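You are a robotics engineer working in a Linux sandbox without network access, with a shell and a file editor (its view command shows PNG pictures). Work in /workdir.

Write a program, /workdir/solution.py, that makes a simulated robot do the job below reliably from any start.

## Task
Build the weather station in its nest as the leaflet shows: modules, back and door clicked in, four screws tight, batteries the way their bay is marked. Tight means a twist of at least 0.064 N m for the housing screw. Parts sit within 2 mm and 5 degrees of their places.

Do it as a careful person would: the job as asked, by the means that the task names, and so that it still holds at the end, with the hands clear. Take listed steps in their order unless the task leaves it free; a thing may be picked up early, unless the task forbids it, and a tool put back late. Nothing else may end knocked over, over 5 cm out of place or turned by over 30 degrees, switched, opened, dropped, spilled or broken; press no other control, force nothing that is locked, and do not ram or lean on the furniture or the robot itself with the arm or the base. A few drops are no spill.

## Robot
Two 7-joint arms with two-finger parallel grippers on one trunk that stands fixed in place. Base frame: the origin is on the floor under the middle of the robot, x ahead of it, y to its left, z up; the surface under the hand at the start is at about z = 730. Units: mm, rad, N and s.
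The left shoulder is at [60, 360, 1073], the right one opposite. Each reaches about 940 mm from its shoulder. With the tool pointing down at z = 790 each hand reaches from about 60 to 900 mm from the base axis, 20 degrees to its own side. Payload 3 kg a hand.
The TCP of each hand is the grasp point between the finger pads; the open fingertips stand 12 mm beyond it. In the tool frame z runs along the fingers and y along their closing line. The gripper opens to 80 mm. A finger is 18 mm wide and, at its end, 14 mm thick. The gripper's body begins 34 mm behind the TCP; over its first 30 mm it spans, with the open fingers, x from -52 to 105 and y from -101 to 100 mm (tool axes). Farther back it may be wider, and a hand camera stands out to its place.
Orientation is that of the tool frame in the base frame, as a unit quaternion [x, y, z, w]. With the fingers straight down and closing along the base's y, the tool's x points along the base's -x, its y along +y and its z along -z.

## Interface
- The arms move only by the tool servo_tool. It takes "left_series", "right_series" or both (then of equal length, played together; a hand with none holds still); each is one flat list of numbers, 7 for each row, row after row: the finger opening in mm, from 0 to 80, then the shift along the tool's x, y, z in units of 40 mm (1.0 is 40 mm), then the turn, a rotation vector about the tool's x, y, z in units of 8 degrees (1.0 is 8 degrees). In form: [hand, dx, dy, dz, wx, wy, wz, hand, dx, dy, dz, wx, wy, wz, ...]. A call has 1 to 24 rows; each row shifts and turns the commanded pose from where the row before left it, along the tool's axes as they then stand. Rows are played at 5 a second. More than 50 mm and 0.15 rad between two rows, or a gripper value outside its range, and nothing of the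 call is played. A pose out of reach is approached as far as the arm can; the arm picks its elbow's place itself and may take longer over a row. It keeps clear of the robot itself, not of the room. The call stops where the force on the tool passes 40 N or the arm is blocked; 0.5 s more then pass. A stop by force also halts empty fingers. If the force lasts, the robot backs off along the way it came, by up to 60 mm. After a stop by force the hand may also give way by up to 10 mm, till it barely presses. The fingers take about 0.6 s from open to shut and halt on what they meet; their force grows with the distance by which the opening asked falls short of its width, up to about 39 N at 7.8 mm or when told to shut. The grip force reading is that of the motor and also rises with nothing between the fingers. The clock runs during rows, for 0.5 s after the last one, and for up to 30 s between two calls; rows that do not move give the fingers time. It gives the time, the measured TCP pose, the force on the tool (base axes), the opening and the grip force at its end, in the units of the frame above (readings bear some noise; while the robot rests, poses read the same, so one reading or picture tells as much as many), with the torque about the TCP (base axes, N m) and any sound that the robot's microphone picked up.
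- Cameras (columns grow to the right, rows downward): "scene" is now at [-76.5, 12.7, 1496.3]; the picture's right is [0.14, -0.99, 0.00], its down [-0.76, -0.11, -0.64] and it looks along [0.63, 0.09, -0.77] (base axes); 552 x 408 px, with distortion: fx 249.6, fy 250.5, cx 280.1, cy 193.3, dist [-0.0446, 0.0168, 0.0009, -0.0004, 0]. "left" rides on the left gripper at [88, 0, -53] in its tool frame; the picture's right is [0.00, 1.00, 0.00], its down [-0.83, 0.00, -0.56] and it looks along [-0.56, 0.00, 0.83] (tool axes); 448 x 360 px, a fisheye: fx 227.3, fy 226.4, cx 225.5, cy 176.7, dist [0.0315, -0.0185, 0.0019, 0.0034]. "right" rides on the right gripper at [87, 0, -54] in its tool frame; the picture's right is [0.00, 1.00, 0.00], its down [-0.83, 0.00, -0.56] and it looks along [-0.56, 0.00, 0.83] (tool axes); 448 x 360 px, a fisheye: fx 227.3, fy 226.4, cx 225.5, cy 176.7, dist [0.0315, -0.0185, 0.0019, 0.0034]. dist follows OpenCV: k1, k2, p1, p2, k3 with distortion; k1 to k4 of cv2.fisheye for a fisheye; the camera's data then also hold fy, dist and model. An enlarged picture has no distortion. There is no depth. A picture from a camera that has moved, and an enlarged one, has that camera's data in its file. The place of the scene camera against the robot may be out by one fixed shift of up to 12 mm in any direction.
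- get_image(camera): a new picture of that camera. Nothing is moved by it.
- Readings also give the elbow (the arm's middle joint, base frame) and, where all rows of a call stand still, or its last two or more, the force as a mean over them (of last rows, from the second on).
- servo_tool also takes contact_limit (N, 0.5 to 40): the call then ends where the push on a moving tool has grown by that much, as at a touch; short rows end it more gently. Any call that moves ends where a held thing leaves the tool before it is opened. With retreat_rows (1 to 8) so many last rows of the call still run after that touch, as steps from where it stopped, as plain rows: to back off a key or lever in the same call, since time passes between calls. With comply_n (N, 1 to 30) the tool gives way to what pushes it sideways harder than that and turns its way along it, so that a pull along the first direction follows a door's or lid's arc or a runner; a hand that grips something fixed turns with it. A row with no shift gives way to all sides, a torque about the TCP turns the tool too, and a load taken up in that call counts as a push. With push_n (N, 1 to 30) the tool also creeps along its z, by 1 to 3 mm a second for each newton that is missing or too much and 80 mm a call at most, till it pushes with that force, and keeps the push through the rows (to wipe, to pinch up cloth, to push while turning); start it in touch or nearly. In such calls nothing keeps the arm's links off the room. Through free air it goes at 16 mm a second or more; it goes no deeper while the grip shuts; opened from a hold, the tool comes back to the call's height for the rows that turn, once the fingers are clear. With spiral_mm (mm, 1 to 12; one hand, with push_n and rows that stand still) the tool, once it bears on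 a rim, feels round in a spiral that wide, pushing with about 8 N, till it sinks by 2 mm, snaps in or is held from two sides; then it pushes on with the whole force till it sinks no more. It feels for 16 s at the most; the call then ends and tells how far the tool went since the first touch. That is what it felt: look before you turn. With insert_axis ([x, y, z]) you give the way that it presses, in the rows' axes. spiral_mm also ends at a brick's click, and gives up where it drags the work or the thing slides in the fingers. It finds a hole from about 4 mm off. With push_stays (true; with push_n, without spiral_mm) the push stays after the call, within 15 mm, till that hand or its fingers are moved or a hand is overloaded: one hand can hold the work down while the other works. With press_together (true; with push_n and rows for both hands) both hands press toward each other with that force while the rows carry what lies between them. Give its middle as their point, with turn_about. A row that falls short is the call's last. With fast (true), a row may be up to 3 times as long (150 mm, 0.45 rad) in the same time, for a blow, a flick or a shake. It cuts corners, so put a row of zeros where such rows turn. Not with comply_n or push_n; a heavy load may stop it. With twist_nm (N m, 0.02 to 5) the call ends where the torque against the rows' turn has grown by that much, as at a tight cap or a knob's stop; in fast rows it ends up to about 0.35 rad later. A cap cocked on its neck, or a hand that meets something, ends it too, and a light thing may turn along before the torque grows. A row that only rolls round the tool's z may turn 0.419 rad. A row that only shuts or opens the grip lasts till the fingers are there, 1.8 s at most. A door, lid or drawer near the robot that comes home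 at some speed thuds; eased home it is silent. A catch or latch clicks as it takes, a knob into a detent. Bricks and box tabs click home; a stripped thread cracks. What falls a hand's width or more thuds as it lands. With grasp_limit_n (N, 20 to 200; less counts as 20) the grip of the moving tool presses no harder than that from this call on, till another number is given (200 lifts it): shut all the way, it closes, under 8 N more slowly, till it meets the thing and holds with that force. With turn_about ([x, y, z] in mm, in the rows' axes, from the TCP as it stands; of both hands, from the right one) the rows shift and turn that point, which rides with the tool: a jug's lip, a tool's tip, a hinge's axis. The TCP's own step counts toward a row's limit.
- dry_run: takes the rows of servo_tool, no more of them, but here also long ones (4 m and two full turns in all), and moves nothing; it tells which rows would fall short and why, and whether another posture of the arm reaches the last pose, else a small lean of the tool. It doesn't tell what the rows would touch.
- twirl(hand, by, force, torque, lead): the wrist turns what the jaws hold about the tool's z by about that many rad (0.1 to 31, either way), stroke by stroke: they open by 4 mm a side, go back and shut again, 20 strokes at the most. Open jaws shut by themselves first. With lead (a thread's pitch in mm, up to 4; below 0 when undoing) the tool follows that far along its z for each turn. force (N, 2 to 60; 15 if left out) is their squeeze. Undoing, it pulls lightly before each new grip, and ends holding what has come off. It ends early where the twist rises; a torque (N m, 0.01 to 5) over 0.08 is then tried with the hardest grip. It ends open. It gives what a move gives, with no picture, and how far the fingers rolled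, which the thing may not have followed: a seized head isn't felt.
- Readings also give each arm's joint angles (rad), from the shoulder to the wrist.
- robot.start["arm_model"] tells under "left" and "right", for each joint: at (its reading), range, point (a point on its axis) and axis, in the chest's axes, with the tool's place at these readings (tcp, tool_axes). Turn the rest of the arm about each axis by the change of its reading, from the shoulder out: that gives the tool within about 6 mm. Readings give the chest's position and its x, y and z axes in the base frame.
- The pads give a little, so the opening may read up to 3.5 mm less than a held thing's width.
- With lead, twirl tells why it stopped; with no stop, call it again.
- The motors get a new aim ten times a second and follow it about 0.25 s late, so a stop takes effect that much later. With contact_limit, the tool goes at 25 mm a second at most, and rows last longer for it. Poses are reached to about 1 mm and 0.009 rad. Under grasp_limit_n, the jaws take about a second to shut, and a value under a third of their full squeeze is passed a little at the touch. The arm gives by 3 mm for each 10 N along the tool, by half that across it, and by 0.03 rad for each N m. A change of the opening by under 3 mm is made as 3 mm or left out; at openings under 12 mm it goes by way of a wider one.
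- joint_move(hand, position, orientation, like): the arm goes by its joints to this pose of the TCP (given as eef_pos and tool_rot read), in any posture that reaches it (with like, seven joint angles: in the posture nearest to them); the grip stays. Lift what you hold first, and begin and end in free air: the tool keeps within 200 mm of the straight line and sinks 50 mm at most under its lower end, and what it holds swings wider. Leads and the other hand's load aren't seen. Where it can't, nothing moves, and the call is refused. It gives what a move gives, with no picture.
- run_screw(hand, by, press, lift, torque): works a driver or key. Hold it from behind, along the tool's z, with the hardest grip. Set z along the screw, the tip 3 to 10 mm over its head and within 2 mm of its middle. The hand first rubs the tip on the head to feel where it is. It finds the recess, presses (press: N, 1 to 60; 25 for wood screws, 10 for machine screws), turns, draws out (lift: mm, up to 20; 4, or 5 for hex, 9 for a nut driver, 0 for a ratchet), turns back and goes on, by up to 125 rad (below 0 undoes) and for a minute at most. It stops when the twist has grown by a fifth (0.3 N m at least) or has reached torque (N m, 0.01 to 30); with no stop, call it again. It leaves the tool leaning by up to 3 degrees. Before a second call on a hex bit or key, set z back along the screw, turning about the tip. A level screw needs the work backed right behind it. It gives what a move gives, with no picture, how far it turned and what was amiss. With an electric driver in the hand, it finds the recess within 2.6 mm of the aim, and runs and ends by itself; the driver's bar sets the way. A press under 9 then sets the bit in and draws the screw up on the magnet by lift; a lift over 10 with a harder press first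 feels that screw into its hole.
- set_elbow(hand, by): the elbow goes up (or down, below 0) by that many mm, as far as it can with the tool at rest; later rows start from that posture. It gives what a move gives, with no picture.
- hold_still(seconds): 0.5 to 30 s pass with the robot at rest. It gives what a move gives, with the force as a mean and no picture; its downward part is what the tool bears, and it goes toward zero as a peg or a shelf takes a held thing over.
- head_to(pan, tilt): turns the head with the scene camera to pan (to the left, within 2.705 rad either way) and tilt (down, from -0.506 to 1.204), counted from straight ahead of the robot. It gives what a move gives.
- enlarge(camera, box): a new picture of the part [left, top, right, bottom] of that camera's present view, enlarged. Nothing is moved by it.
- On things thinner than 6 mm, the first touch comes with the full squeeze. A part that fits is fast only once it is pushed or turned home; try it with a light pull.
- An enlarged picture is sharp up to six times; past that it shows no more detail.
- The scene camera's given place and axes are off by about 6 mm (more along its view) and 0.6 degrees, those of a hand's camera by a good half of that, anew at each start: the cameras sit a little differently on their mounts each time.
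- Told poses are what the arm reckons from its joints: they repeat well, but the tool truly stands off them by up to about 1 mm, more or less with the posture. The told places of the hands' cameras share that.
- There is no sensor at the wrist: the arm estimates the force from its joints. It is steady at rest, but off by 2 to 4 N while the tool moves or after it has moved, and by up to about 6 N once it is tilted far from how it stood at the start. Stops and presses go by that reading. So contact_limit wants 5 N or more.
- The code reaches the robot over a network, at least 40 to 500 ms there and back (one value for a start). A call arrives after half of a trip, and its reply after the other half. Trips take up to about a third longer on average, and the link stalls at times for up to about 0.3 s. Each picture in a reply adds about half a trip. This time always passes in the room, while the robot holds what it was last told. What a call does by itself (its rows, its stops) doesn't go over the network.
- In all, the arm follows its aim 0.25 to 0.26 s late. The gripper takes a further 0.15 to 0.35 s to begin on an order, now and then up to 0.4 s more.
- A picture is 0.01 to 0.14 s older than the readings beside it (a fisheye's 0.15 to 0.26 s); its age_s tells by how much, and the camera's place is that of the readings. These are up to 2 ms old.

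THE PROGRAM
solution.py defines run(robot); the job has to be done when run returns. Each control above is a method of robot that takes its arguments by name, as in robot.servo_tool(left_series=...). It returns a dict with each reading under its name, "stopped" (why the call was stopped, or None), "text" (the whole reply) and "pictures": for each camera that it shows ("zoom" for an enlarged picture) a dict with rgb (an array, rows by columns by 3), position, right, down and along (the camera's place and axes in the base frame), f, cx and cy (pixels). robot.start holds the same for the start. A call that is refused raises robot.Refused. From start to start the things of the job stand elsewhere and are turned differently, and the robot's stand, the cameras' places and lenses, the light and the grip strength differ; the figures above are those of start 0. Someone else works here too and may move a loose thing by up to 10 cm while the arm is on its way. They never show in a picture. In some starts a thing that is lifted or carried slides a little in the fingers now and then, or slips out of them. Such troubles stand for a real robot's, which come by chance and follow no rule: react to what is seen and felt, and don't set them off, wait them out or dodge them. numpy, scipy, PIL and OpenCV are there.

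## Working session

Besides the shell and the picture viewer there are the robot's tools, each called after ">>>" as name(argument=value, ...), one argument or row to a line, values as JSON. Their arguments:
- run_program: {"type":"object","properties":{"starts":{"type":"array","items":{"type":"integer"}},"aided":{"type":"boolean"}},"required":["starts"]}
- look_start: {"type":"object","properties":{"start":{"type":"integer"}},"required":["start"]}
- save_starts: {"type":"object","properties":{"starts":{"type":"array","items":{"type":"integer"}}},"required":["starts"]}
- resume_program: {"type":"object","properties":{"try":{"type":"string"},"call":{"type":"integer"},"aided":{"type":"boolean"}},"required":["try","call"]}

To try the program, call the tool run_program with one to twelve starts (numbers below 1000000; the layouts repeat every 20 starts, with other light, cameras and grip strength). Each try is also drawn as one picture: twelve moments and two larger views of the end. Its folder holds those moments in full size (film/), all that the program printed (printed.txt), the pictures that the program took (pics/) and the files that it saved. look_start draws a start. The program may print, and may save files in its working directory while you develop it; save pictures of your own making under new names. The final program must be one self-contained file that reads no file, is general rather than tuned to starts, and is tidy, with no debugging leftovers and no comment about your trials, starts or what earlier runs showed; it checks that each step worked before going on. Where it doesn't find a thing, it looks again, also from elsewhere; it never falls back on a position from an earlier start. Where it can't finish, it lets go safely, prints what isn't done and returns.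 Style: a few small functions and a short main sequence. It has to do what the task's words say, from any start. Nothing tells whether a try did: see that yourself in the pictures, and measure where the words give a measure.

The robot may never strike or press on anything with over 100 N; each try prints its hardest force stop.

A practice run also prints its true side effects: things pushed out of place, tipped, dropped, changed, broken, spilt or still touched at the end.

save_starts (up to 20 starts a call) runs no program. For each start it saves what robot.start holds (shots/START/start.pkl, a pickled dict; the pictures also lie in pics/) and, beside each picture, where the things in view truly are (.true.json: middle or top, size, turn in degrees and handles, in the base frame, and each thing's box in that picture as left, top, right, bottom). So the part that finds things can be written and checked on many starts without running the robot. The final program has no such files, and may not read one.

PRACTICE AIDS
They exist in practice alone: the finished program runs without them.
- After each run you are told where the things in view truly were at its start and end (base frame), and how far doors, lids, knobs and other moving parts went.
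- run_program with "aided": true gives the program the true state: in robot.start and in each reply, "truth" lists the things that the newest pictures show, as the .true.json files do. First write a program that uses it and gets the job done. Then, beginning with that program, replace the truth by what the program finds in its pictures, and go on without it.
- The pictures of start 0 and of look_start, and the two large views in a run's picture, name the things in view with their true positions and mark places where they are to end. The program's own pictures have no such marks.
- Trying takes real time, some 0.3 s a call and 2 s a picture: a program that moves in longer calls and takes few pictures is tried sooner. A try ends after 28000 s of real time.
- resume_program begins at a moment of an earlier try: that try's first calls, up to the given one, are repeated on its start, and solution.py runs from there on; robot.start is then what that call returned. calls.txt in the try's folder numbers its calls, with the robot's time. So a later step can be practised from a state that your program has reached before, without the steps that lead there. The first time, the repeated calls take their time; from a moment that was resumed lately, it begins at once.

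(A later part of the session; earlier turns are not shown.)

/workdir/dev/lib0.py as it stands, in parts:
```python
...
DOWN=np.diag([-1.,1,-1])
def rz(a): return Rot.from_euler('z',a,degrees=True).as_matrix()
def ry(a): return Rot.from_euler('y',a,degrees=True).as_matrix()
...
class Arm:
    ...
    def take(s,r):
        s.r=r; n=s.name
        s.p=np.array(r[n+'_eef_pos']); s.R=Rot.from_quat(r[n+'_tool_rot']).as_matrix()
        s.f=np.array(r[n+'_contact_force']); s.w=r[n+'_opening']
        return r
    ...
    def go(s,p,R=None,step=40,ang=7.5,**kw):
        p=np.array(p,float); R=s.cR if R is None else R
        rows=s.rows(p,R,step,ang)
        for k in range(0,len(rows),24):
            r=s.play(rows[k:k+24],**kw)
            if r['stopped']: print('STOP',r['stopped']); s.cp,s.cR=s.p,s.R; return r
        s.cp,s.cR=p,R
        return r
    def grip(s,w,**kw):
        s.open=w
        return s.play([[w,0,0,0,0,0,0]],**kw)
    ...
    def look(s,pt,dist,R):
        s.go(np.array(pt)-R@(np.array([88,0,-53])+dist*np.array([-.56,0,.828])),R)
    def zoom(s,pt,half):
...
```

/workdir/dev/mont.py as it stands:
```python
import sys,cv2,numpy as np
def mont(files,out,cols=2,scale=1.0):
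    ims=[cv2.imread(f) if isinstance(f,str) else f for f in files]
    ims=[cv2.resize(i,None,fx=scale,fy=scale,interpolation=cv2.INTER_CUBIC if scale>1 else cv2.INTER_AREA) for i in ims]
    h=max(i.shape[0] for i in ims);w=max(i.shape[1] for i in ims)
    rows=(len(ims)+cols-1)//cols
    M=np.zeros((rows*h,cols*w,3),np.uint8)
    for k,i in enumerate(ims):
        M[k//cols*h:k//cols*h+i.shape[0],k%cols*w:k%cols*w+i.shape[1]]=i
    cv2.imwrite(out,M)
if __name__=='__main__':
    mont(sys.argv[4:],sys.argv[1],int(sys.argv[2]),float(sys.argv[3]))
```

```bash
cd /workdir; cat runs/006*/printed.txt; p=runs/006_start0/pics; python3 dev/mont.py dev/m.png 4 1.0 $(ls $p/*.png | tail -n +4)
```

```text
STOP stopped in row 6 (right hand): the force on the tool passed its limit at 40 N (the readings are from after the stop); the commanded pose is now the measured one
touch 80 2 [ 400.4 -229.7  750. ] [-1.7  0.2  1.5] [-1.3  1.4  1.2] 8.9
time: 8.9
left_eef_pos: [480.1, 300.2, 899.8]
left_tool_rot: [0.0, 1.0, 0.0, 0.0]
left_contact_force: [-2.5, -0.6, 2.2]
left_wrist_torque: [0.01, -0.47, 0.2]
left_opening: 80.1
left_gripper_force: 0.1
left_joint angles: [0.105, -0.049, 0.037, 2.648, 0.003, 0.543, 0.138]
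left_elbow: [126.1, 349.9, 1393.1]
right_eef_pos: [400.4, -229.7, 750.0]
right_tool_rot: [0.0, 1.0, 0.0, 0.0]
right_contact_force: [-1.7, 0.2, 1.5]
right_wrist_torque: [-0.19, -0.41, 0.11]
right_opening: 80.1
right_gripper_force: 0.1
right_joint angles: [0.328, 0.36, 0.007, 2.766, -0.12, 0.016, 0.456]
right_elbow: [238.0, -299.0, 1340.1]
right joints allow a turn about the tool's z of: [2.618, -4.887]
chest position: [-0.1, 0.1, 1073.2]
chest axes: [[1.0, 0.0, -0.0001], [0.0, 1.0, 0.0], [0.0001, 0.0, 1.0]]
head pan, tilt: [0.145, 0.874]
stops so far: 1, the hardest at 40 N
stopped in row 6 (right hand): the force on the tool passed its limit at 40 N (the readings are from after the stop); the commanded pose is now the measured one
   hold [ 400.3 -229.8  750.1] [-1.4  0.6  0.7]
   up [-0.1  0.  -0.4] [0. 0. 0.] [-1.7  1.3 -0.4]
STOP stopped in row 12 (right hand): the force on the tool changed by as much as was asked; the commanded pose now lies on the row's line, as far along as the tool got
touch 0 1 [ 399.5 -230.2  749.9] [-1.8  0.4  1.9] [-1.7  1.2 -0.4] 18.9
   hold [ 399.6 -230.1  749.9] [-1.9  0.3  2. ]
   up [ 0.1  0.1 -0.3] [0. 0. 0.] [-1.1  0.1 -0.3]
STOP stopped in row 22 (right hand): the force on the tool changed by as much as was asked; the commanded pose now lies on the row's line, as far along as the tool got
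touch 10 0.5 [ 400.2 -230.3  749.8] [0.2 0.5 3. ] [-1.7  0.2 -0.1] 30.2
   hold [ 400.3 -230.2  749.8] [0.4 0.6 2.4]
   up [ 0.   0.1 -0.1] [0. 0. 0.] [-1.   0.3  1.8]
STOP stopped in row 10 (right hand): the force on the tool changed by as much as was asked; the commanded pose now lies on the row's line, as far along as the tool got
touch 10 1 [ 400.2 -229.7  752. ] [-1.4 -0.4  0.1] [-1.1 -0.1 -2.9] 39.2
   hold [ 400.2 -229.7  752. ] [-1.4 -0.1 -1.2]
   up [-0.4 -0.1 -0.4] [0.02 0.04 0.11] [-1.2  0.5 -1.9]
STOP stopped in row 11 (right hand): the force on the tool changed by as much as was asked; the commanded pose now lies on the row's line, as far along as the tool got
touch 10 1 [ 399.8 -230.2  752.5] [-1.1  1.3  1.8] [-1.7  1.4  1. ] 48.9
   hold [ 399.8 -230.1  752.5] [-1.4  1.3  1.8]
   up [ 0.1  1.  -0.7] [ 0.02  0.08 -0.11] [-1.6  0.1  1.1]
STOP stopped in row 11 (right hand): the force on the tool changed by as much as was asked; the commanded pose now lies on the row's line, as far along as the tool got
touch 10 1 [ 400.9 -230.6  751.2] [-3.6  0.6  2.6] [-2.8  0.  -0.6] 58.2
   hold [ 401.  -230.5  751.2] [-3.2  0.8  1.1]
   up [-0.7  0.  -0.1] [-0.25  0.1  -0.21] [-2.3  0.9  0.4]
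STOP stopped in row 10 (right hand): the force on the tool changed by as much as was asked; the commanded pose now lies on the row's line, as far along as the tool got
touch 10 1 [ 400.3 -230.5  751.5] [-2.5 -0.9  2.2] [-1.4 -0.8  0.6] 67.1
   hold [ 400.4 -230.5  751.5] [-2.3 -0.9  2.2]
   up [-0.2  0.9 -0.1] [ 0.44 -0.1   0.27] [-1.6  0.4  1.3]
STOP stopped in row 7 (right hand): the force on the tool changed by as much as was asked; the commanded pose now lies on the row's line, as far along as the tool got
touch 10 1 [ 400.  -229.7  754.5] [-2.9  2.  -0.1] [-3.2  2.2  0.1] 75.5
   hold [ 400.  -229.7  754.5] [-3.3  2.2  0.2]
   up [ 0.  -0.4  0.1] [-0.17 -0.26 -0.2 ] [-1.9  0.5 -1.3]
[520.9 -30.1 949.7] [[-0.99999     0.00142042 -0.00424125]
 [-0.00424525 -0.00282583  0.999987  ]
 [ 0.00140842  0.999995    0.00283184]]
```

View /workdir/dev/m.png

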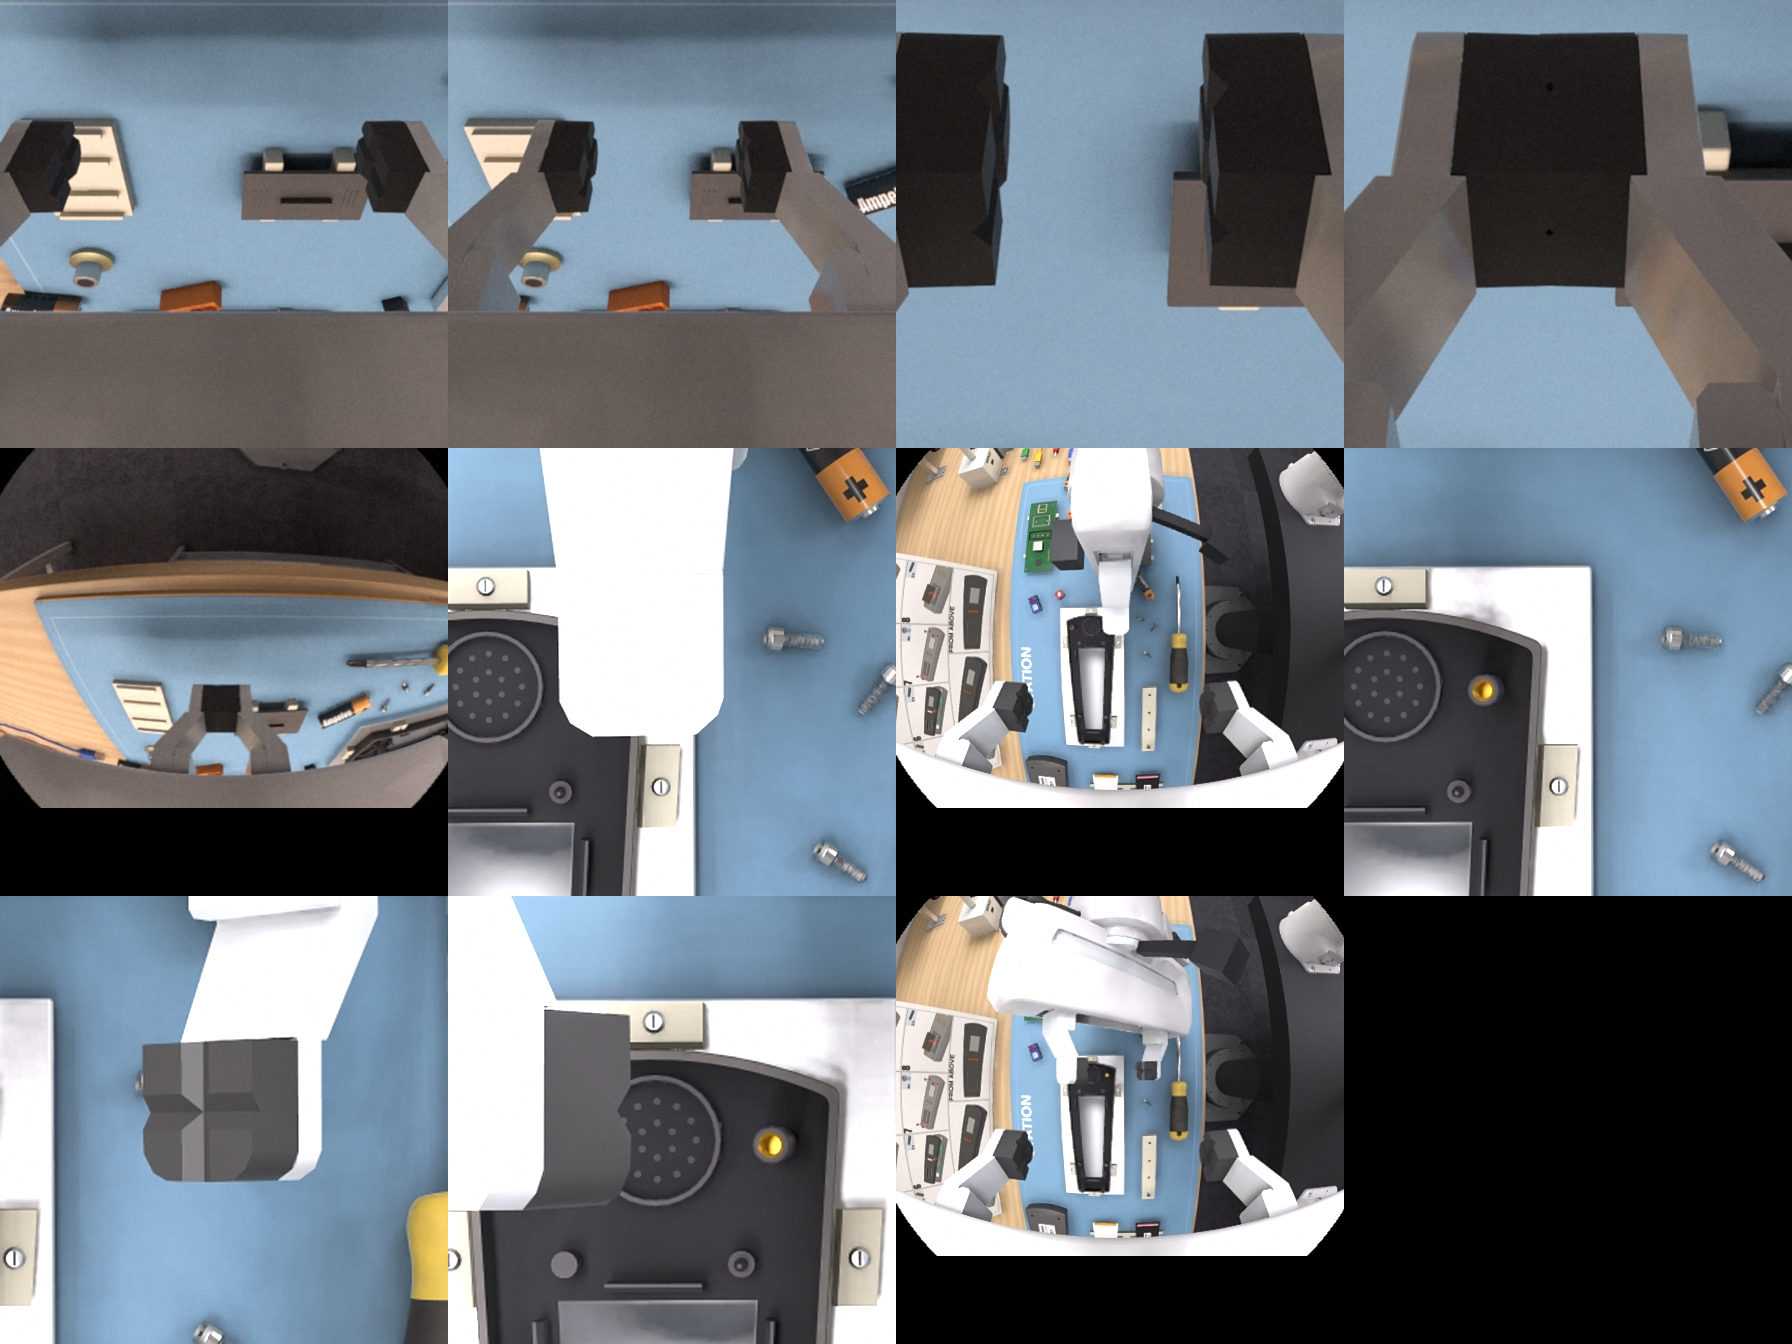

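```bash
cd /workdir; python3 - <<'E'
import pickle,numpy as np
from scipy.spatial.transform import Rotation as Rot
np.set_printoptions(precision=4,suppress=True,linewidth=150)
for s in range(8):
    d=pickle.load(open(f'shots/{s}/start.pkl','rb'))
    for h in ('left','right'):
        R=Rot.from_quat(d[h+'_tool_rot']).as_matrix();p=np.array(d[h+'_eef_pos']);c=d['pictures'][h]
        print(s,h,R.T@(c['position']-p),R.T@c['right'],R.T@c['along'],c['f'],c['cx'],c['cy'],c['dist'])
for l in pickle.load(open('runs/006_start0/log.pkl','rb')):
    c=l['pic'];R=l['R'];print(l['hand'],R.T@(c['position']-l['p']),R.T@c['right'],R.T@c['along'],c['f'],c['cx'],c['cy'],c['rgb'].shape)
E
python3 - <<'E'
import pickle,cv2,sys
sys.path.insert(0,'/workdir/dev')
from mont import mont
ims=[]
for s in range(10):
    d=pickle.load(open(f'/workdir/shots/{s}/start.pkl','rb'))
    for h in ('left','right'): ims.append(d['pictures'][h]['rgb'][...,::-1].copy())
mont(ims,'/workdir/dev/m.png',5,0.8)
E
```

```text
0 left [ 87.4   0.3 -52.7] [-0.0002  1.     -0.0002] [-0.562   0.0002  0.8272] 227.3 225.5 176.7 [ 0.0315 -0.0185  0.0019  0.0034]
0 right [ 86.9   0.3 -55.9] [-0.0004  1.     -0.0011] [-0.5609  0.0008  0.8279] 227.3 225.5 176.7 [ 0.0315 -0.0185  0.0019  0.0034]
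1 left [ 86.4   0.  -53.6] [ 0.0019  1.     -0.0003] [-0.5617  0.0013  0.8274] 227.3 225.5 176.7 [ 0.0315 -0.0185  0.0019  0.0034]
1 right [ 87.   -0.1 -55.2] [0.0015 1.     0.    ] [-0.5618  0.0008  0.8272] 227.3 225.5 176.7 [ 0.0315 -0.0185  0.0019  0.0034]
2 left [ 86.8004  -0.1264 -53.2   ] [-0.002   1.      0.0001] [-0.564  -0.0012  0.8258] 227.3 225.5 176.7 [ 0.0315 -0.0185  0.0019  0.0034]
2 right [ 86.2   0.  -55.2] [-0.0003  1.      0.0005] [-0.5639 -0.0006  0.8258] 227.3 225.5 176.7 [ 0.0315 -0.0185  0.0019  0.0034]
3 left [ 86.6996   0.2734 -53.3   ] [-0.0007  1.     -0.0017] [-0.5609  0.0011  0.8279] 227.3 225.5 176.7 [ 0.0315 -0.0185  0.0019  0.0034]
3 right [ 87.0006  -0.226  -55.6   ] [-0.0017  1.     -0.0013] [-0.5613  0.0002  0.8276] 227.3 225.5 176.7 [ 0.0315 -0.0185  0.0019  0.0034]
4 left [ 86.3  -0.1 -53.2] [-0.0002  1.      0.0002] [-0.5617 -0.0004  0.8274] 227.3 225.5 176.7 [ 0.0315 -0.0185  0.0019  0.0034]
4 right [ 86.1   0.5 -55.9] [-0.0002  1.     -0.0003] [-0.562   0.0001  0.8271] 227.3 225.5 176.7 [ 0.0315 -0.0185  0.0019  0.0034]
5 left [ 86.707    0.007  -53.4268] [-0.0004  1.      0.0018] [-0.5627 -0.0018  0.8267] 227.3 225.5 176.7 [ 0.0315 -0.0185  0.0019  0.0034]
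5 right [ 86.1886   0.3    -55.7725] [-0.0009  1.      0.0009] [-0.562  -0.0012  0.827 ] 227.3 225.5 176.7 [ 0.0315 -0.0185  0.0019  0.0034]
6 left [ 86.5079  -0.1542 -53.2271] [-0.0025  1.      0.0004] [-0.5628 -0.0017  0.8267] 227.3 225.5 176.7 [ 0.0315 -0.0185  0.0019  0.0034]
6 right [ 86.3014   0.6274 -55.2   ] [-0.0009  1.     -0.0005] [-0.5619 -0.0002  0.8273] 227.3 225.5 176.7 [ 0.0315 -0.0185  0.0019  0.0034]
7 left [ 86.8006  -0.2264 -53.2   ] [-0.0005  1.      0.    ] [-0.5622 -0.0002  0.827 ] 227.3 225.5 176.7 [ 0.0315 -0.0185  0.0019  0.0034]
7 right [ 86.3  -0.3 -54.9] [ 0.0007  1.     -0.0004] [-0.5627  0.0007  0.8267] 227.3 225.5 176.7 [ 0.0315 -0.0185  0.0019  0.0034]
right [ 86.8229   0.3    -55.5532] [ 0.0003  1.     -0.0007] [-0.5615  0.0007  0.8275] 379.4 225.1 17.6 (448, 448, 3)
right [ 86.8229   0.3    -55.5532] [ 0.0004  1.     -0.0007] [-0.5615  0.0008  0.8275] 379.4 225.1 17.6 (448, 448, 3)
right [ 86.8229   0.4    -55.5532] [ 0.0004  1.     -0.0007] [-0.5615  0.0007  0.8275] 1044.5 226.4 -250.1 (448, 448, 3)
right [ 86.8229   0.3    -55.5532] [ 0.0003  1.     -0.0007] [-0.5615  0.0007  0.8275] 1044.5 226.4 -250.1 (448, 448, 3)
right [ 86.8229   0.4    -55.5532] [ 0.0004  1.     -0.0007] [-0.5615  0.0007  0.8275] 227.3 225.5 176.7 (360, 448, 3)
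left [ 87.297   -0.1004 -53.32  ] [-0.0005  1.     -0.0001] [-0.5616 -0.0002  0.8274] 1417.6 230.2 225.4 (448, 448, 3)
left [ 87.1867  -0.2001 -53.5146] [-0.0003  1.      0.0003] [-0.5612 -0.0004  0.8277] 227.3 225.5 176.7 (360, 448, 3)
left [ 87.1867  -0.2001 -53.5146] [-0.0003  1.      0.0002] [-0.5613 -0.0003  0.8276] 1417.6 230.2 225.4 (448, 448, 3)
left [ 87.1867  -0.2001 -53.5146] [-0.0003  1.      0.0002] [-0.5613 -0.0003  0.8276] 1671.3 32.8 229.0 (448, 448, 3)
left [ 87.1867  -0.2001 -53.5146] [-0.0003  1.      0.0002] [-0.5613 -0.0003  0.8276] 1671.3 429.9 229.0 (448, 448, 3)
left [ 87.1867  -0.2001 -53.5146] [-0.0003  1.      0.0002] [-0.5613 -0.0003  0.8276] 227.3 225.5 176.7 (360, 448, 3)
```

View /workdir/dev/m.png

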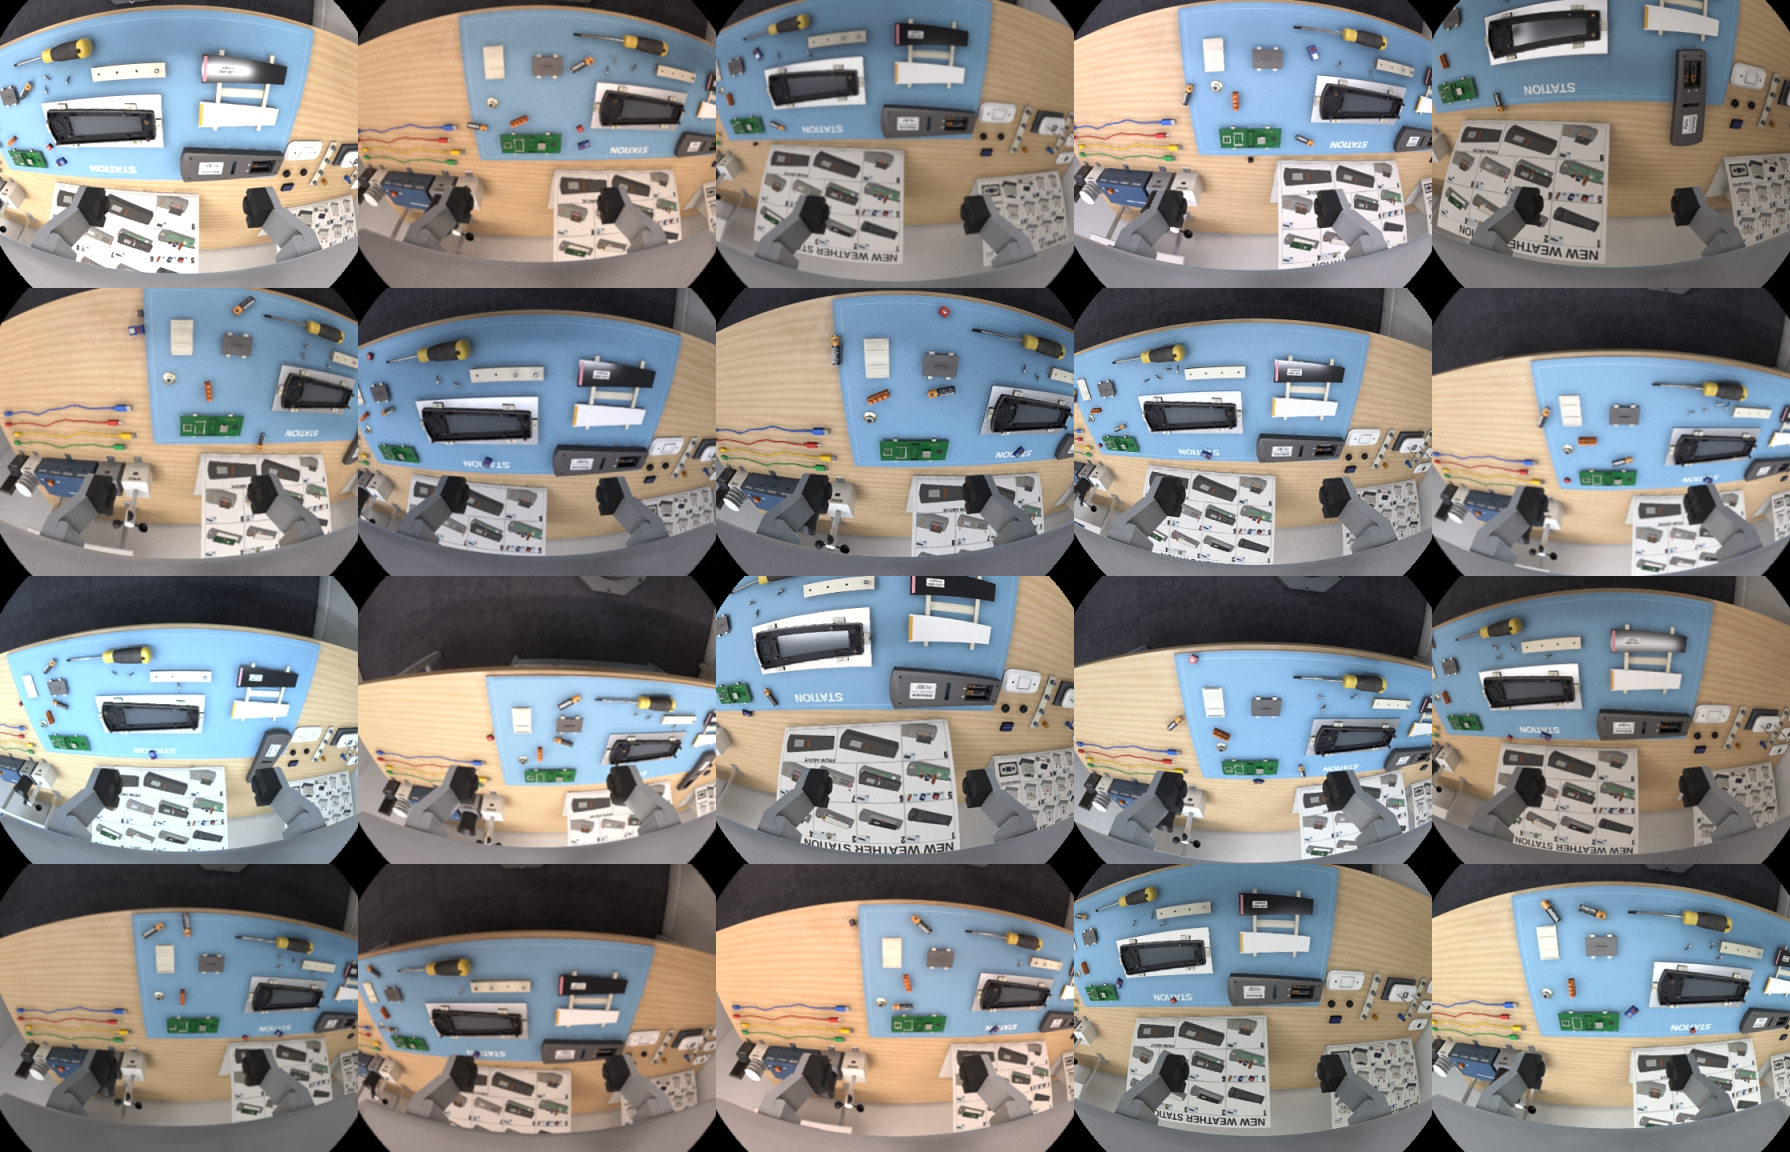

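```bash
cd /workdir; cat dev/lib0.py - > solution.py <<'E'
import pickle
LOG=[]
def run(robot):
    L,A=Arm(robot,'left'),Arm(robot,'right')
    def keep(tag,H,r):
        pic=list(r['pictures'].values())[0]
        LOG.append(dict(tag=tag,hand=H.name,pic=pic,p=H.p,R=H.R,w=H.w,q=H.r[H.name+'_joint angles']))
    tr=robot.start['truth']
    print(tr if not isinstance(tr,list) else tr[:1])
    g=[t for t in tr if t['name']=='display glass'][0]['centre']
    N=np.array([g[0]+102,g[1]-275,770.])
    for H,O,sg in ((L,A,1),(A,L,-1)):
        O.go([450,N[1]-sg*350,1000],DOWN)
        for yaw,tilt,d in ((0,34,260),(0,0,260),(70,0,260),(-70,0,260),(-70,34,200),(70,34,200),(0,-10,200),(sg*150,0,260),(0,15,170)):
            R=rz(-yaw if abs(yaw)==150 else yaw)@DOWN@ry(tilt)
            if abs(yaw)==150: H.go(H.cp+[0,0,60],rz(-sg*70)@DOWN)
            if d==170: H.go(H.cp,rz(-sg*70)@DOWN)
            H.look(N,d,R); H.take(robot.hold_still(seconds=.5))
            for dy in (105,-95):
                keep('nest',H,H.zoom(N+[0,dy,0],45))
        H.go([N[0]-175,N[1]+sg*140,800],DOWN)
        for w in (80,0):
            H.grip(w); H.take(robot.hold_still(seconds=.5))
            for b in ([[120,225,185,300],[266,225,331,300]] if w else [[185,230,265,310]]):
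                keep('fing',H,robot.enlarge(camera=H.name,box=b))
        H.go([N[0]-175,N[1]+sg*140,755]); H.go([N[0]-175,N[1]+sg*140,747],step=.6,contact_limit=5)
        print('touch',H.p); keep('touch',H,robot.get_image(camera=H.name))
        H.go(H.cp+[0,0,150]); H.grip(80)
    pickle.dump((N,LOG),open('log.pkl','wb'))
E
```

```text
(no output)
```

>>> run_program(
  starts=[0,21,42,63],
  aided=true,
)

```text
start 0: the program ran to its end; ended at 145 s after 104 calls; force stops 0; side effects: none; picture: runs/007_start0/film.png
truly, at the start (base frame, mm): display glass middle [466.0, 350.0, 747.0], turned -90.0 degrees; backlight panel middle [550.0, 350.0, 747.0], turned -90.0 degrees; speaker middle [563.0, -278.0, 745.0], turned -109.0 degrees; main board middle [668.0, -195.0, 752.0], turned -90.0 degrees; key block middle [606.0, -220.0, 749.0], turned 24.0 degrees; radio module middle [673.0, -63.0, 745.0], turned -158.0 degrees; pressure module middle [626.0, -79.0, 744.0], turned 35.0 degrees; station back housing middle [668.0, 355.0, 750.0], turned -90.0 degrees; housing screw middle [461.0, -21.0, 741.0], turned 53.0 degrees; housing screw middle [472.0, 28.0, 741.0], turned 149.0 degrees; housing screw middle [484.0, -34.0, 741.0], turned 178.0 degrees; battery door middle [483.0, -160.0, 749.0], turned -90.0 degrees; black and copper battery middle [477.0, -90.0, 745.0], turned 123.0 degrees; black and copper battery middle [619.0, -320.0, 745.0], turned 78.0 degrees; screw rack middle [468.0, 150.0, 743.0], turned 0.0 degrees; glass rest middle [508.0, 350.0, 742.0], turned -90.0 degrees
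truly, at the end (base frame, mm): display glass middle [466.0, 350.0, 747.0], turned -90.0 degrees; backlight panel middle [550.0, 350.0, 747.0], turned -90.0 degrees; speaker middle [563.0, -278.0, 745.0], turned -109.0 degrees; main board middle [668.0, -195.0, 752.0], turned -90.0 degrees; key block middle [606.0, -220.0, 749.0], turned 24.0 degrees; radio module middle [673.0, -63.0, 745.0], turned -158.0 degrees; pressure module middle [626.0, -79.0, 744.0], turned 34.0 degrees; station back housing middle [668.0, 355.0, 750.0], turned -90.0 degrees; housing screw middle [468.0, 201.0, 750.0], turned -90.0 degrees; housing screw middle [461.0, -20.0, 741.0], turned 108.0 degrees; battery door middle [483.0, -160.0, 749.0], turned -90.0 degrees; black and copper battery middle [477.0, -90.0, 745.0], turned 123.0 degrees; black and copper battery middle [619.0, -320.0, 745.0], turned 78.0 degrees; cross screwdriver middle [418.0, -10.0, 753.0], turned -90.0 degrees; screw rack middle [468.0, 150.0, 743.0], turned 0.0 degrees; glass rest middle [508.0, 350.0, 742.0], turned -90.0 degrees
[{'name': 'display glass', 'centre': [466.0, 350.0, 747.0], 'size': [154.0, 50.0, 3.0], 'yaw': -90.0, 'tilt': 0, 'foot_top_z': [746.0, 749.0]}]
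STOP stopped in row 12 (left hand): the force on the tool changed by as much as was asked; the commanded pose now lies on the row's line, as far along as the tool got
touch [392.8 214.6 750.4]
touch [321.4 120.8 747. ]

start 21: the program ran to its end; ended at 148 s after 104 calls; force stops 0; side effects: none; picture: runs/007_start21/film.png
truly, at the start (base frame, mm): display glass middle [516.0, 350.0, 747.0], turned -90.0 degrees; backlight panel middle [600.0, 350.0, 747.0], turned -90.0 degrees; speaker middle [590.0, -265.0, 745.0], turned 125.0 degrees; main board middle [718.0, -195.0, 752.0], turned -90.0 degrees; key block middle [623.0, -225.0, 749.0], turned -90.0 degrees; radio module middle [516.0, -68.0, 745.0], turned 117.0 degrees; pressure module middle [794.0, -195.0, 737.0], turned 163.0 degrees; station back housing middle [718.0, 355.0, 750.0], turned -90.0 degrees; housing screw middle [518.0, 201.0, 750.0], turned -90.0 degrees; housing screw middle [518.0, 167.0, 750.0], turned -90.0 degrees; housing screw middle [533.0, -6.0, 741.0], turned -132.0 degrees; housing screw middle [545.0, 82.0, 741.0], turned 90.0 degrees; battery door middle [533.0, -160.0, 749.0], turned -90.0 degrees; black and copper battery middle [603.0, -329.0, 745.0], turned 155.0 degrees; black and copper battery middle [725.0, -62.0, 745.0], turned 65.0 degrees; battery cradle middle [523.0, -265.0, 742.0], turned -90.0 degrees
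truly, at the end (base frame, mm): display glass middle [516.0, 350.0, 747.0], turned -90.0 degrees; backlight panel middle [600.0, 350.0, 747.0], turned -90.0 degrees; speaker middle [590.0, -265.0, 745.0], turned 125.0 degrees; main board middle [718.0, -195.0, 752.0], turned -90.0 degrees; key block middle [623.0, -225.0, 749.0], turned -90.0 degrees; radio module middle [516.0, -68.0, 745.0], turned 117.0 degrees; pressure module middle [794.0, -195.0, 737.0], turned 163.0 degrees; station back housing middle [718.0, 355.0, 750.0], turned -90.0 degrees; housing screw middle [518.0, 201.0, 750.0], turned -90.0 degrees; housing screw middle [518.0, 167.0, 750.0], turned -90.0 degrees; housing screw middle [545.0, 82.0, 741.0], turned 90.0 degrees; battery door middle [533.0, -160.0, 749.0], turned -90.0 degrees; black and copper battery middle [603.0, -329.0, 745.0], turned 155.0 degrees; black and copper battery middle [725.0, -62.0, 745.0], turned 65.0 degrees; cross screwdriver middle [468.0, -10.0, 753.0], turned -90.0 degrees; screw rack middle [518.0, 150.0, 743.0], turned 0.0 degrees
[{'name': 'display glass', 'centre': [516.0, 350.0, 747.0], 'size': [154.0, 50.0, 3.0], 'yaw': -90.0, 'tilt': 0, 'foot_top_z': [746.0, 749.0]}]
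STOP stopped in row 13 (left hand): the force on the tool changed by as much as was asked; the commanded pose now lies on the row's line, as far along as the tool got
touch [442.  214.9 750.3]
touch [361.   69.4 736. ]

start 42: the program ran to its end; ended at 116 s after 104 calls; force stops 0; side effects: none; picture: runs/007_start42/film.png
truly, at the start (base frame, mm): display glass middle [416.0, 300.0, 747.0], turned -90.0 degrees; backlight panel middle [500.0, 300.0, 747.0], turned -90.0 degrees; speaker middle [506.0, -340.0, 745.0], turned 28.0 degrees; main board middle [618.0, -245.0, 752.0], turned -90.0 degrees; key block middle [531.0, -260.0, 749.0], turned -80.0 degrees; radio module middle [406.0, -400.0, 741.0], turned 5.0 degrees; pressure module middle [374.0, -392.0, 737.0], turned -179.0 degrees; station back housing middle [670.0, 335.0, 747.0], turned 8.0 degrees; housing screw middle [436.0, -50.0, 741.0], turned 97.0 degrees; housing screw middle [418.0, 117.0, 750.0], turned -90.0 degrees; housing screw middle [442.0, 31.0, 741.0], turned 162.0 degrees; housing screw middle [411.0, -52.0, 741.0], turned -157.0 degrees; battery door middle [433.0, -210.0, 749.0], turned -90.0 degrees; black and copper battery middle [665.0, -108.0, 745.0], turned 3.0 degrees; black and copper battery middle [355.0, -204.0, 745.0], turned -46.0 degrees; circuit board rest middle [618.0, -245.0, 742.0], turned -90.0 degrees
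truly, at the end (base frame, mm): display glass middle [416.0, 300.0, 747.0], turned -90.0 degrees; backlight panel middle [500.0, 300.0, 747.0], turned -90.0 degrees; speaker middle [506.0, -340.0, 745.0], turned 28.0 degrees; main board middle [618.0, -245.0, 752.0], turned -90.0 degrees; key block middle [531.0, -260.0, 749.0], turned -80.0 degrees; radio module middle [406.0, -401.0, 741.0], turned 5.0 degrees; pressure module middle [374.0, -392.0, 737.0], turned -179.0 degrees; station back housing middle [670.0, 335.0, 747.0], turned 8.0 degrees; housing screw middle [436.0, -50.0, 741.0], turned 97.0 degrees; housing screw middle [418.0, 117.0, 750.0], turned -90.0 degrees; housing screw middle [442.0, 31.0, 741.0], turned 162.0 degrees; housing screw middle [411.0, -52.0, 741.0], turned -157.0 degrees; battery door middle [433.0, -210.0, 749.0], turned -90.0 degrees; black and copper battery middle [665.0, -108.0, 745.0], turned 3.0 degrees; black and copper battery middle [355.0, -204.0, 745.0], turned -46.0 degrees; cross screwdriver middle [368.0, -60.0, 753.0], turned -90.0 degrees
[{'name': 'display glass', 'centre': [416.0, 300.0, 747.0], 'size': [154.0, 50.0, 3.0], 'yaw': -90.0, 'tilt': 0, 'foot_top_z': [746.0, 749.0]}]
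STOP stopped in row 12 (left hand): the force on the tool changed by as much as was asked; the commanded pose now lies on the row's line, as far along as the tool got
touch [342.9 165.6 750.7]
STOP stopped in row 11 (right hand): the force on the tool changed by as much as was asked; the commanded pose now lies on the row's line, as far along as the tool got
touch [ 342.1 -115.7  750.4]

start 63: the program ran to its end; ended at 118 s after 104 calls; force stops 0; side effects: none; picture: runs/007_start63/film.png
truly, at the start (base frame, mm): display glass middle [516.0, 200.0, 747.0], turned -90.0 degrees; backlight panel middle [600.0, 200.0, 747.0], turned -90.0 degrees; speaker middle [638.0, -434.0, 745.0], turned -113.0 degrees; main board middle [718.0, -345.0, 752.0], turned -90.0 degrees; key block middle [592.0, -415.0, 749.0], turned -157.0 degrees; radio module middle [733.0, -68.0, 745.0], turned 61.0 degrees; pressure module middle [443.0, -310.0, 744.0], turned -33.0 degrees; station back housing middle [718.0, 205.0, 750.0], turned -90.0 degrees; housing screw middle [518.0, 51.0, 750.0], turned -90.0 degrees; housing screw middle [518.0, 17.0, 750.0], turned -90.0 degrees; housing screw middle [521.0, -138.0, 741.0], turned -173.0 degrees; housing screw middle [534.0, -98.0, 741.0], turned -123.0 degrees; battery door middle [533.0, -310.0, 749.0], turned -90.0 degrees; black and copper battery middle [504.0, -482.0, 745.0], turned 176.0 degrees; black and copper battery middle [581.0, -304.0, 745.0], turned -76.0 degrees; glass rest middle [558.0, 200.0, 742.0], turned -90.0 degrees
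truly, at the end (base frame, mm): display glass middle [516.0, 200.0, 747.0], turned -90.0 degrees; backlight panel middle [600.0, 200.0, 747.0], turned -90.0 degrees; speaker middle [638.0, -434.0, 745.0], turned -113.0 degrees; main board middle [718.0, -345.0, 752.0], turned -90.0 degrees; key block middle [592.0, -415.0, 749.0], turned -157.0 degrees; radio module middle [733.0, -68.0, 745.0], turned 61.0 degrees; pressure module middle [443.0, -310.0, 744.0], turned -33.0 degrees; station back housing middle [718.0, 205.0, 750.0], turned -90.0 degrees; housing screw middle [518.0, 51.0, 750.0], turned -90.0 degrees; housing screw middle [518.0, 17.0, 750.0], turned -90.0 degrees; battery door middle [533.0, -310.0, 749.0], turned -90.0 degrees; black and copper battery middle [504.0, -482.0, 745.0], turned 176.0 degrees; black and copper battery middle [581.0, -304.0, 745.0], turned -76.0 degrees; leaflet middle [921.0, -137.0, 863.0], turned -94.0 degrees; cross screwdriver middle [468.0, -160.0, 753.0], turned -90.0 degrees; station front housing middle [618.0, -75.0, 761.0], turned -90.0 degrees
[{'name': 'display glass', 'centre': [516.0, 200.0, 747.0], 'size': [154.0, 50.0, 3.0], 'yaw': -90.0, 'tilt': 0, 'foot_top_z': [746.0, 749.0]}]
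touch [801.6  -9.5 819.1]
touch [ 414.6 -138.2  870.4]
```

```bash
cd /workdir; ls runs
```

```text
002_start1
003_start0
004_start0
005_start0
006_start0
007_start0
007_start21
007_start42
007_start63
```

```bash
cd /workdir; python3 - <<'E'
import pickle,numpy as np,sys
sys.path.insert(0,'dev')
from lib0 import *
np.set_printoptions(precision=2,suppress=True,linewidth=170)
for s in (0,63):
    N,LOG=pickle.load(open(f'runs/007_start{s}/log.pkl','rb'))
    for h,sg in (('left',1),('right',-1)):
        ls=[l for l in LOG if l['hand']==h and l['tag']=='nest'][::2]
        for l,(yaw,tilt,d) in zip(ls,((0,34,260),(0,0,260),(70,0,260),(-70,0,260),(-70,34,200),(70,34,200),(0,-10,200),(sg*150,0,260),(0,15,170))):
            R=rz(-yaw if abs(yaw)==150 else yaw)@DOWN@ry(tilt)
            p=N-R@(np.array([88,0,-53])+d*np.array([-.56,0,.828]))
            print(s,h,yaw,tilt,p,l['p']-p,np.degrees(Rot.from_matrix(l['R']@R.T).as_rotvec()),l['q'])
E
```

```text
0 left 0 34 [610.99  75.   936.75] [-0.19  0.1  -0.15] [-0.03 -0.17 -0.11] [0.271, 0.728, 0.187, 1.328, 0.119, 1.635, 0.415]
0 left 0 0 [510.4   75.   932.28] [-0.4   0.3   0.32] [ 0.   -0.11  0.11] [0.377, 0.154, 0.187, 2.269, -0.044, 0.721, 0.597]
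0 left 70 0 [548.3   20.87 932.28] [ 0.1   0.03 -0.28] [-0.16  0.03 -0.11] [0.541, 0.309, 0.068, 2.039, -0.024, 0.792, 1.843]
0 left -70 0 [548.3  129.13 932.28] [ 0.1  -0.43  0.22] [-0.19  0.13  0.2 ] [0.148, 0.178, 0.293, 2.241, -0.07, 0.731, -0.726]
0 left -70 34 [582.73  34.53 876.77] [ 0.17 -0.43  0.43] [-0.22  0.23  0.02] [0.494, 0.757, 0.211, 1.44, -0.429, 1.506, -0.386]
0 left 70 34 [582.73 115.47 876.77] [ 0.57  0.33 -0.47] [ 0.12  0.12 -0.14] [0.225, 0.419, 0.086, 2.061, 0.77, 0.86, 0.953]
0 left 0 -10 [524.81  75.   876.72] [-0.31 -0.8   0.18] [-0.25  0.02  0.21] [0.592, 0.262, -0.038, 2.342, -0.209, 0.394, 0.745]
0 left 150 0 [617.88 103.8  932.28] [ 0.12 -0.    0.42] [-0.03  0.11  0.13] [0.122, 0.379, 0.326, 1.955, -0.159, 0.836, -2.08]
0 left 0 15 [583.76  75.   856.63] [ 0.24 -0.2   0.57] [ 0.24 -0.05  0.08] [0.496, 0.548, -0.028, 1.834, 0.154, 1.002, 0.374]
0 right 0 34 [610.99  75.   936.75] [-2.09 -1.3   0.25] [ 0.08 -0.17 -0.14] [0.457, 1.201, 0.36, 0.518, 0.024, 1.925, 0.681]
0 right 0 0 [510.4   75.   932.28] [-0.4  -0.1   0.12] [ 0.23  0.11 -0.11] [0.426, 0.415, 0.368, 1.908, -0.19, 0.85, 0.892]
0 right 70 0 [548.3   20.87 932.28] [-0.2  -0.47  0.02] [ 0.16 -0.03 -0.04] [0.168, 0.426, 0.531, 1.934, -0.279, 0.853, -0.377]
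0 right -70 0 [548.3  129.13 932.28] [-0.1  -0.13  0.82] [ 0.07  0.09 -0.21] [0.693, 0.579, 0.112, 1.606, -0.072, 0.962, 2.051]
0 right -70 34 [582.73  34.53 876.77] [-0.33  0.07  0.13] [-0.07 -0.13 -0.1 ] [0.124, 0.604, 0.468, 1.881, 0.532, 0.679, 1.314]
0 right 70 34 [582.73 115.47 876.77] [ -1.53 -30.97   0.43] [  0.05   0.09 -51.62] [0.517, 1.274, 0.414, 0.532, -0.164, 1.923, 0.426]
0 right 0 -10 [524.81  75.   876.72] [-11.71  29.3    0.58] [ -0.     0.17 -51.65] [0.829, 0.557, 0.0, 1.796, -0.229, 0.833, 1.89]
0 right -150 0 [617.88  46.2  932.28] [-69.88 -32.9    0.72] [ -0.08   0.15 -51.89] [0.197, 0.405, 0.485, 1.948, -0.244, 0.848, -0.899]
0 right 0 15 [583.76  75.   856.63] [-33.86 -17.7    0.57] [  0.01  -0.07 -51.64] [0.494, 0.579, 0.178, 1.843, 0.241, 0.747, 1.367]
63 left 0 34 [660.99 -75.   936.75] [-10.29  40.4    9.05] [ 0.   -6.46  0.  ] [0.452, 1.103, 0.173, 0.632, 0.098, 1.824, 0.567]
63 left 0 0 [560.4  -75.   932.28] [-9.2  39.8  -2.18] [-0.23 -6.31  0.23] [0.604, 0.375, 0.089, 1.967, -0.152, 0.719, 0.799]
63 left 70 0 [ 598.3  -129.13  932.28] [-9.3  40.13  2.52] [ 0.24 -6.13 -0.23] [0.805, 0.546, -0.101, 1.676, -0.028, 0.843, 1.957]
63 left -70 0 [598.3  -20.87 932.28] [-8.7  40.07  2.02] [-0.11 -6.36  0.07] [0.316, 0.377, 0.279, 1.97, -0.241, 0.726, -0.476]
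63 left -70 34 [ 632.73 -115.47  876.77] [-4.83 41.17  8.33] [-0.4  -6.86 -0.22] [0.942, 1.363, -0.763, 0.452, 0.358, 1.848, -0.592]
63 left 70 34 [632.73 -34.53 876.77] [ -4.83 -39.77   8.33] [   8.21   -3.54 -140.01] [0.942, 1.363, -0.763, 0.45, 0.358, 1.848, -0.592]
63 left 0 -10 [574.81 -75.   876.72] [71.79 68.2  10.68] [   8.05   -3.49 -139.95] [0.929, 0.684, -0.463, 1.648, 0.524, 0.881, -2.227]
63 left 150 0 [667.88 -46.2  932.28] [-77.48 -36.8    5.02] [   7.99   -3.77 -135.51] [-0.257, 1.288, 1.482, 1.611, -1.407, 1.44, -3.644]
63 left 0 15 [633.76 -75.   856.63] [-30.36  35.7    5.47] [   8.03   -3.74 -135.31] [-0.239, 1.173, 1.251, 1.717, -1.546, 1.346, -0.908]
63 right 0 34 [660.99 -75.   936.75] [-38.49 -63.8   11.45] [ 0.08 -6.23 -0.14] [2.59, -1.234, -1.717, 1.454, -0.845, 1.787, 0.885]
63 right 0 0 [560.4  -75.   932.28] [ 47.   -63.8   13.52] [ 0.  22.6  0. ] [2.498, -1.208, -1.686, 1.623, -0.894, 1.681, 0.934]
63 right 70 0 [ 598.3  -129.13  932.28] [ 44.   -64.07  -1.18] [-0.   22.53  0.07] [2.457, -1.365, -1.602, 1.527, -1.065, 1.81, -0.351]
63 right -70 0 [598.3  -20.87 932.28] [  43.8  -106.73   -0.88] [11.   21.14 54.58] [2.627, -1.567, -1.421, 1.408, -1.258, 1.96, 1.237]
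63 right -70 34 [ 632.73 -115.47  876.77] [ 22.07 -16.53  36.03] [-8.3  -1.04 57.05] [2.704, -1.646, -1.37, 1.248, -1.293, 2.046, 1.175]
63 right 70 34 [632.73 -34.53 876.77] [ 22.07 -97.47  36.03] [ -1.95  -8.55 -82.71] [2.704, -1.646, -1.37, 1.248, -1.293, 2.046, 1.175]
63 right 0 -10 [574.81 -75.   876.72] [ 66.89 -41.7   33.98] [ -1.53  26.38 -36.48] [2.573, -1.532, -1.501, 1.527, -1.278, 1.798, 1.634]
63 right -150 0 [ 667.88 -103.8   932.28] [ 47.02 -96.4   -4.38] [ -1.21  26.37 -36.51] [2.66, -1.473, -1.55, 1.086, -1.127, 1.909, -1.288]
63 right 0 15 [633.76 -75.   856.63] [ 41.14 -73.4   12.37] [ -1.26  26.29 -36.63] [2.7, -1.452, -1.794, 1.105, -0.75, 1.777, 1.326]
```

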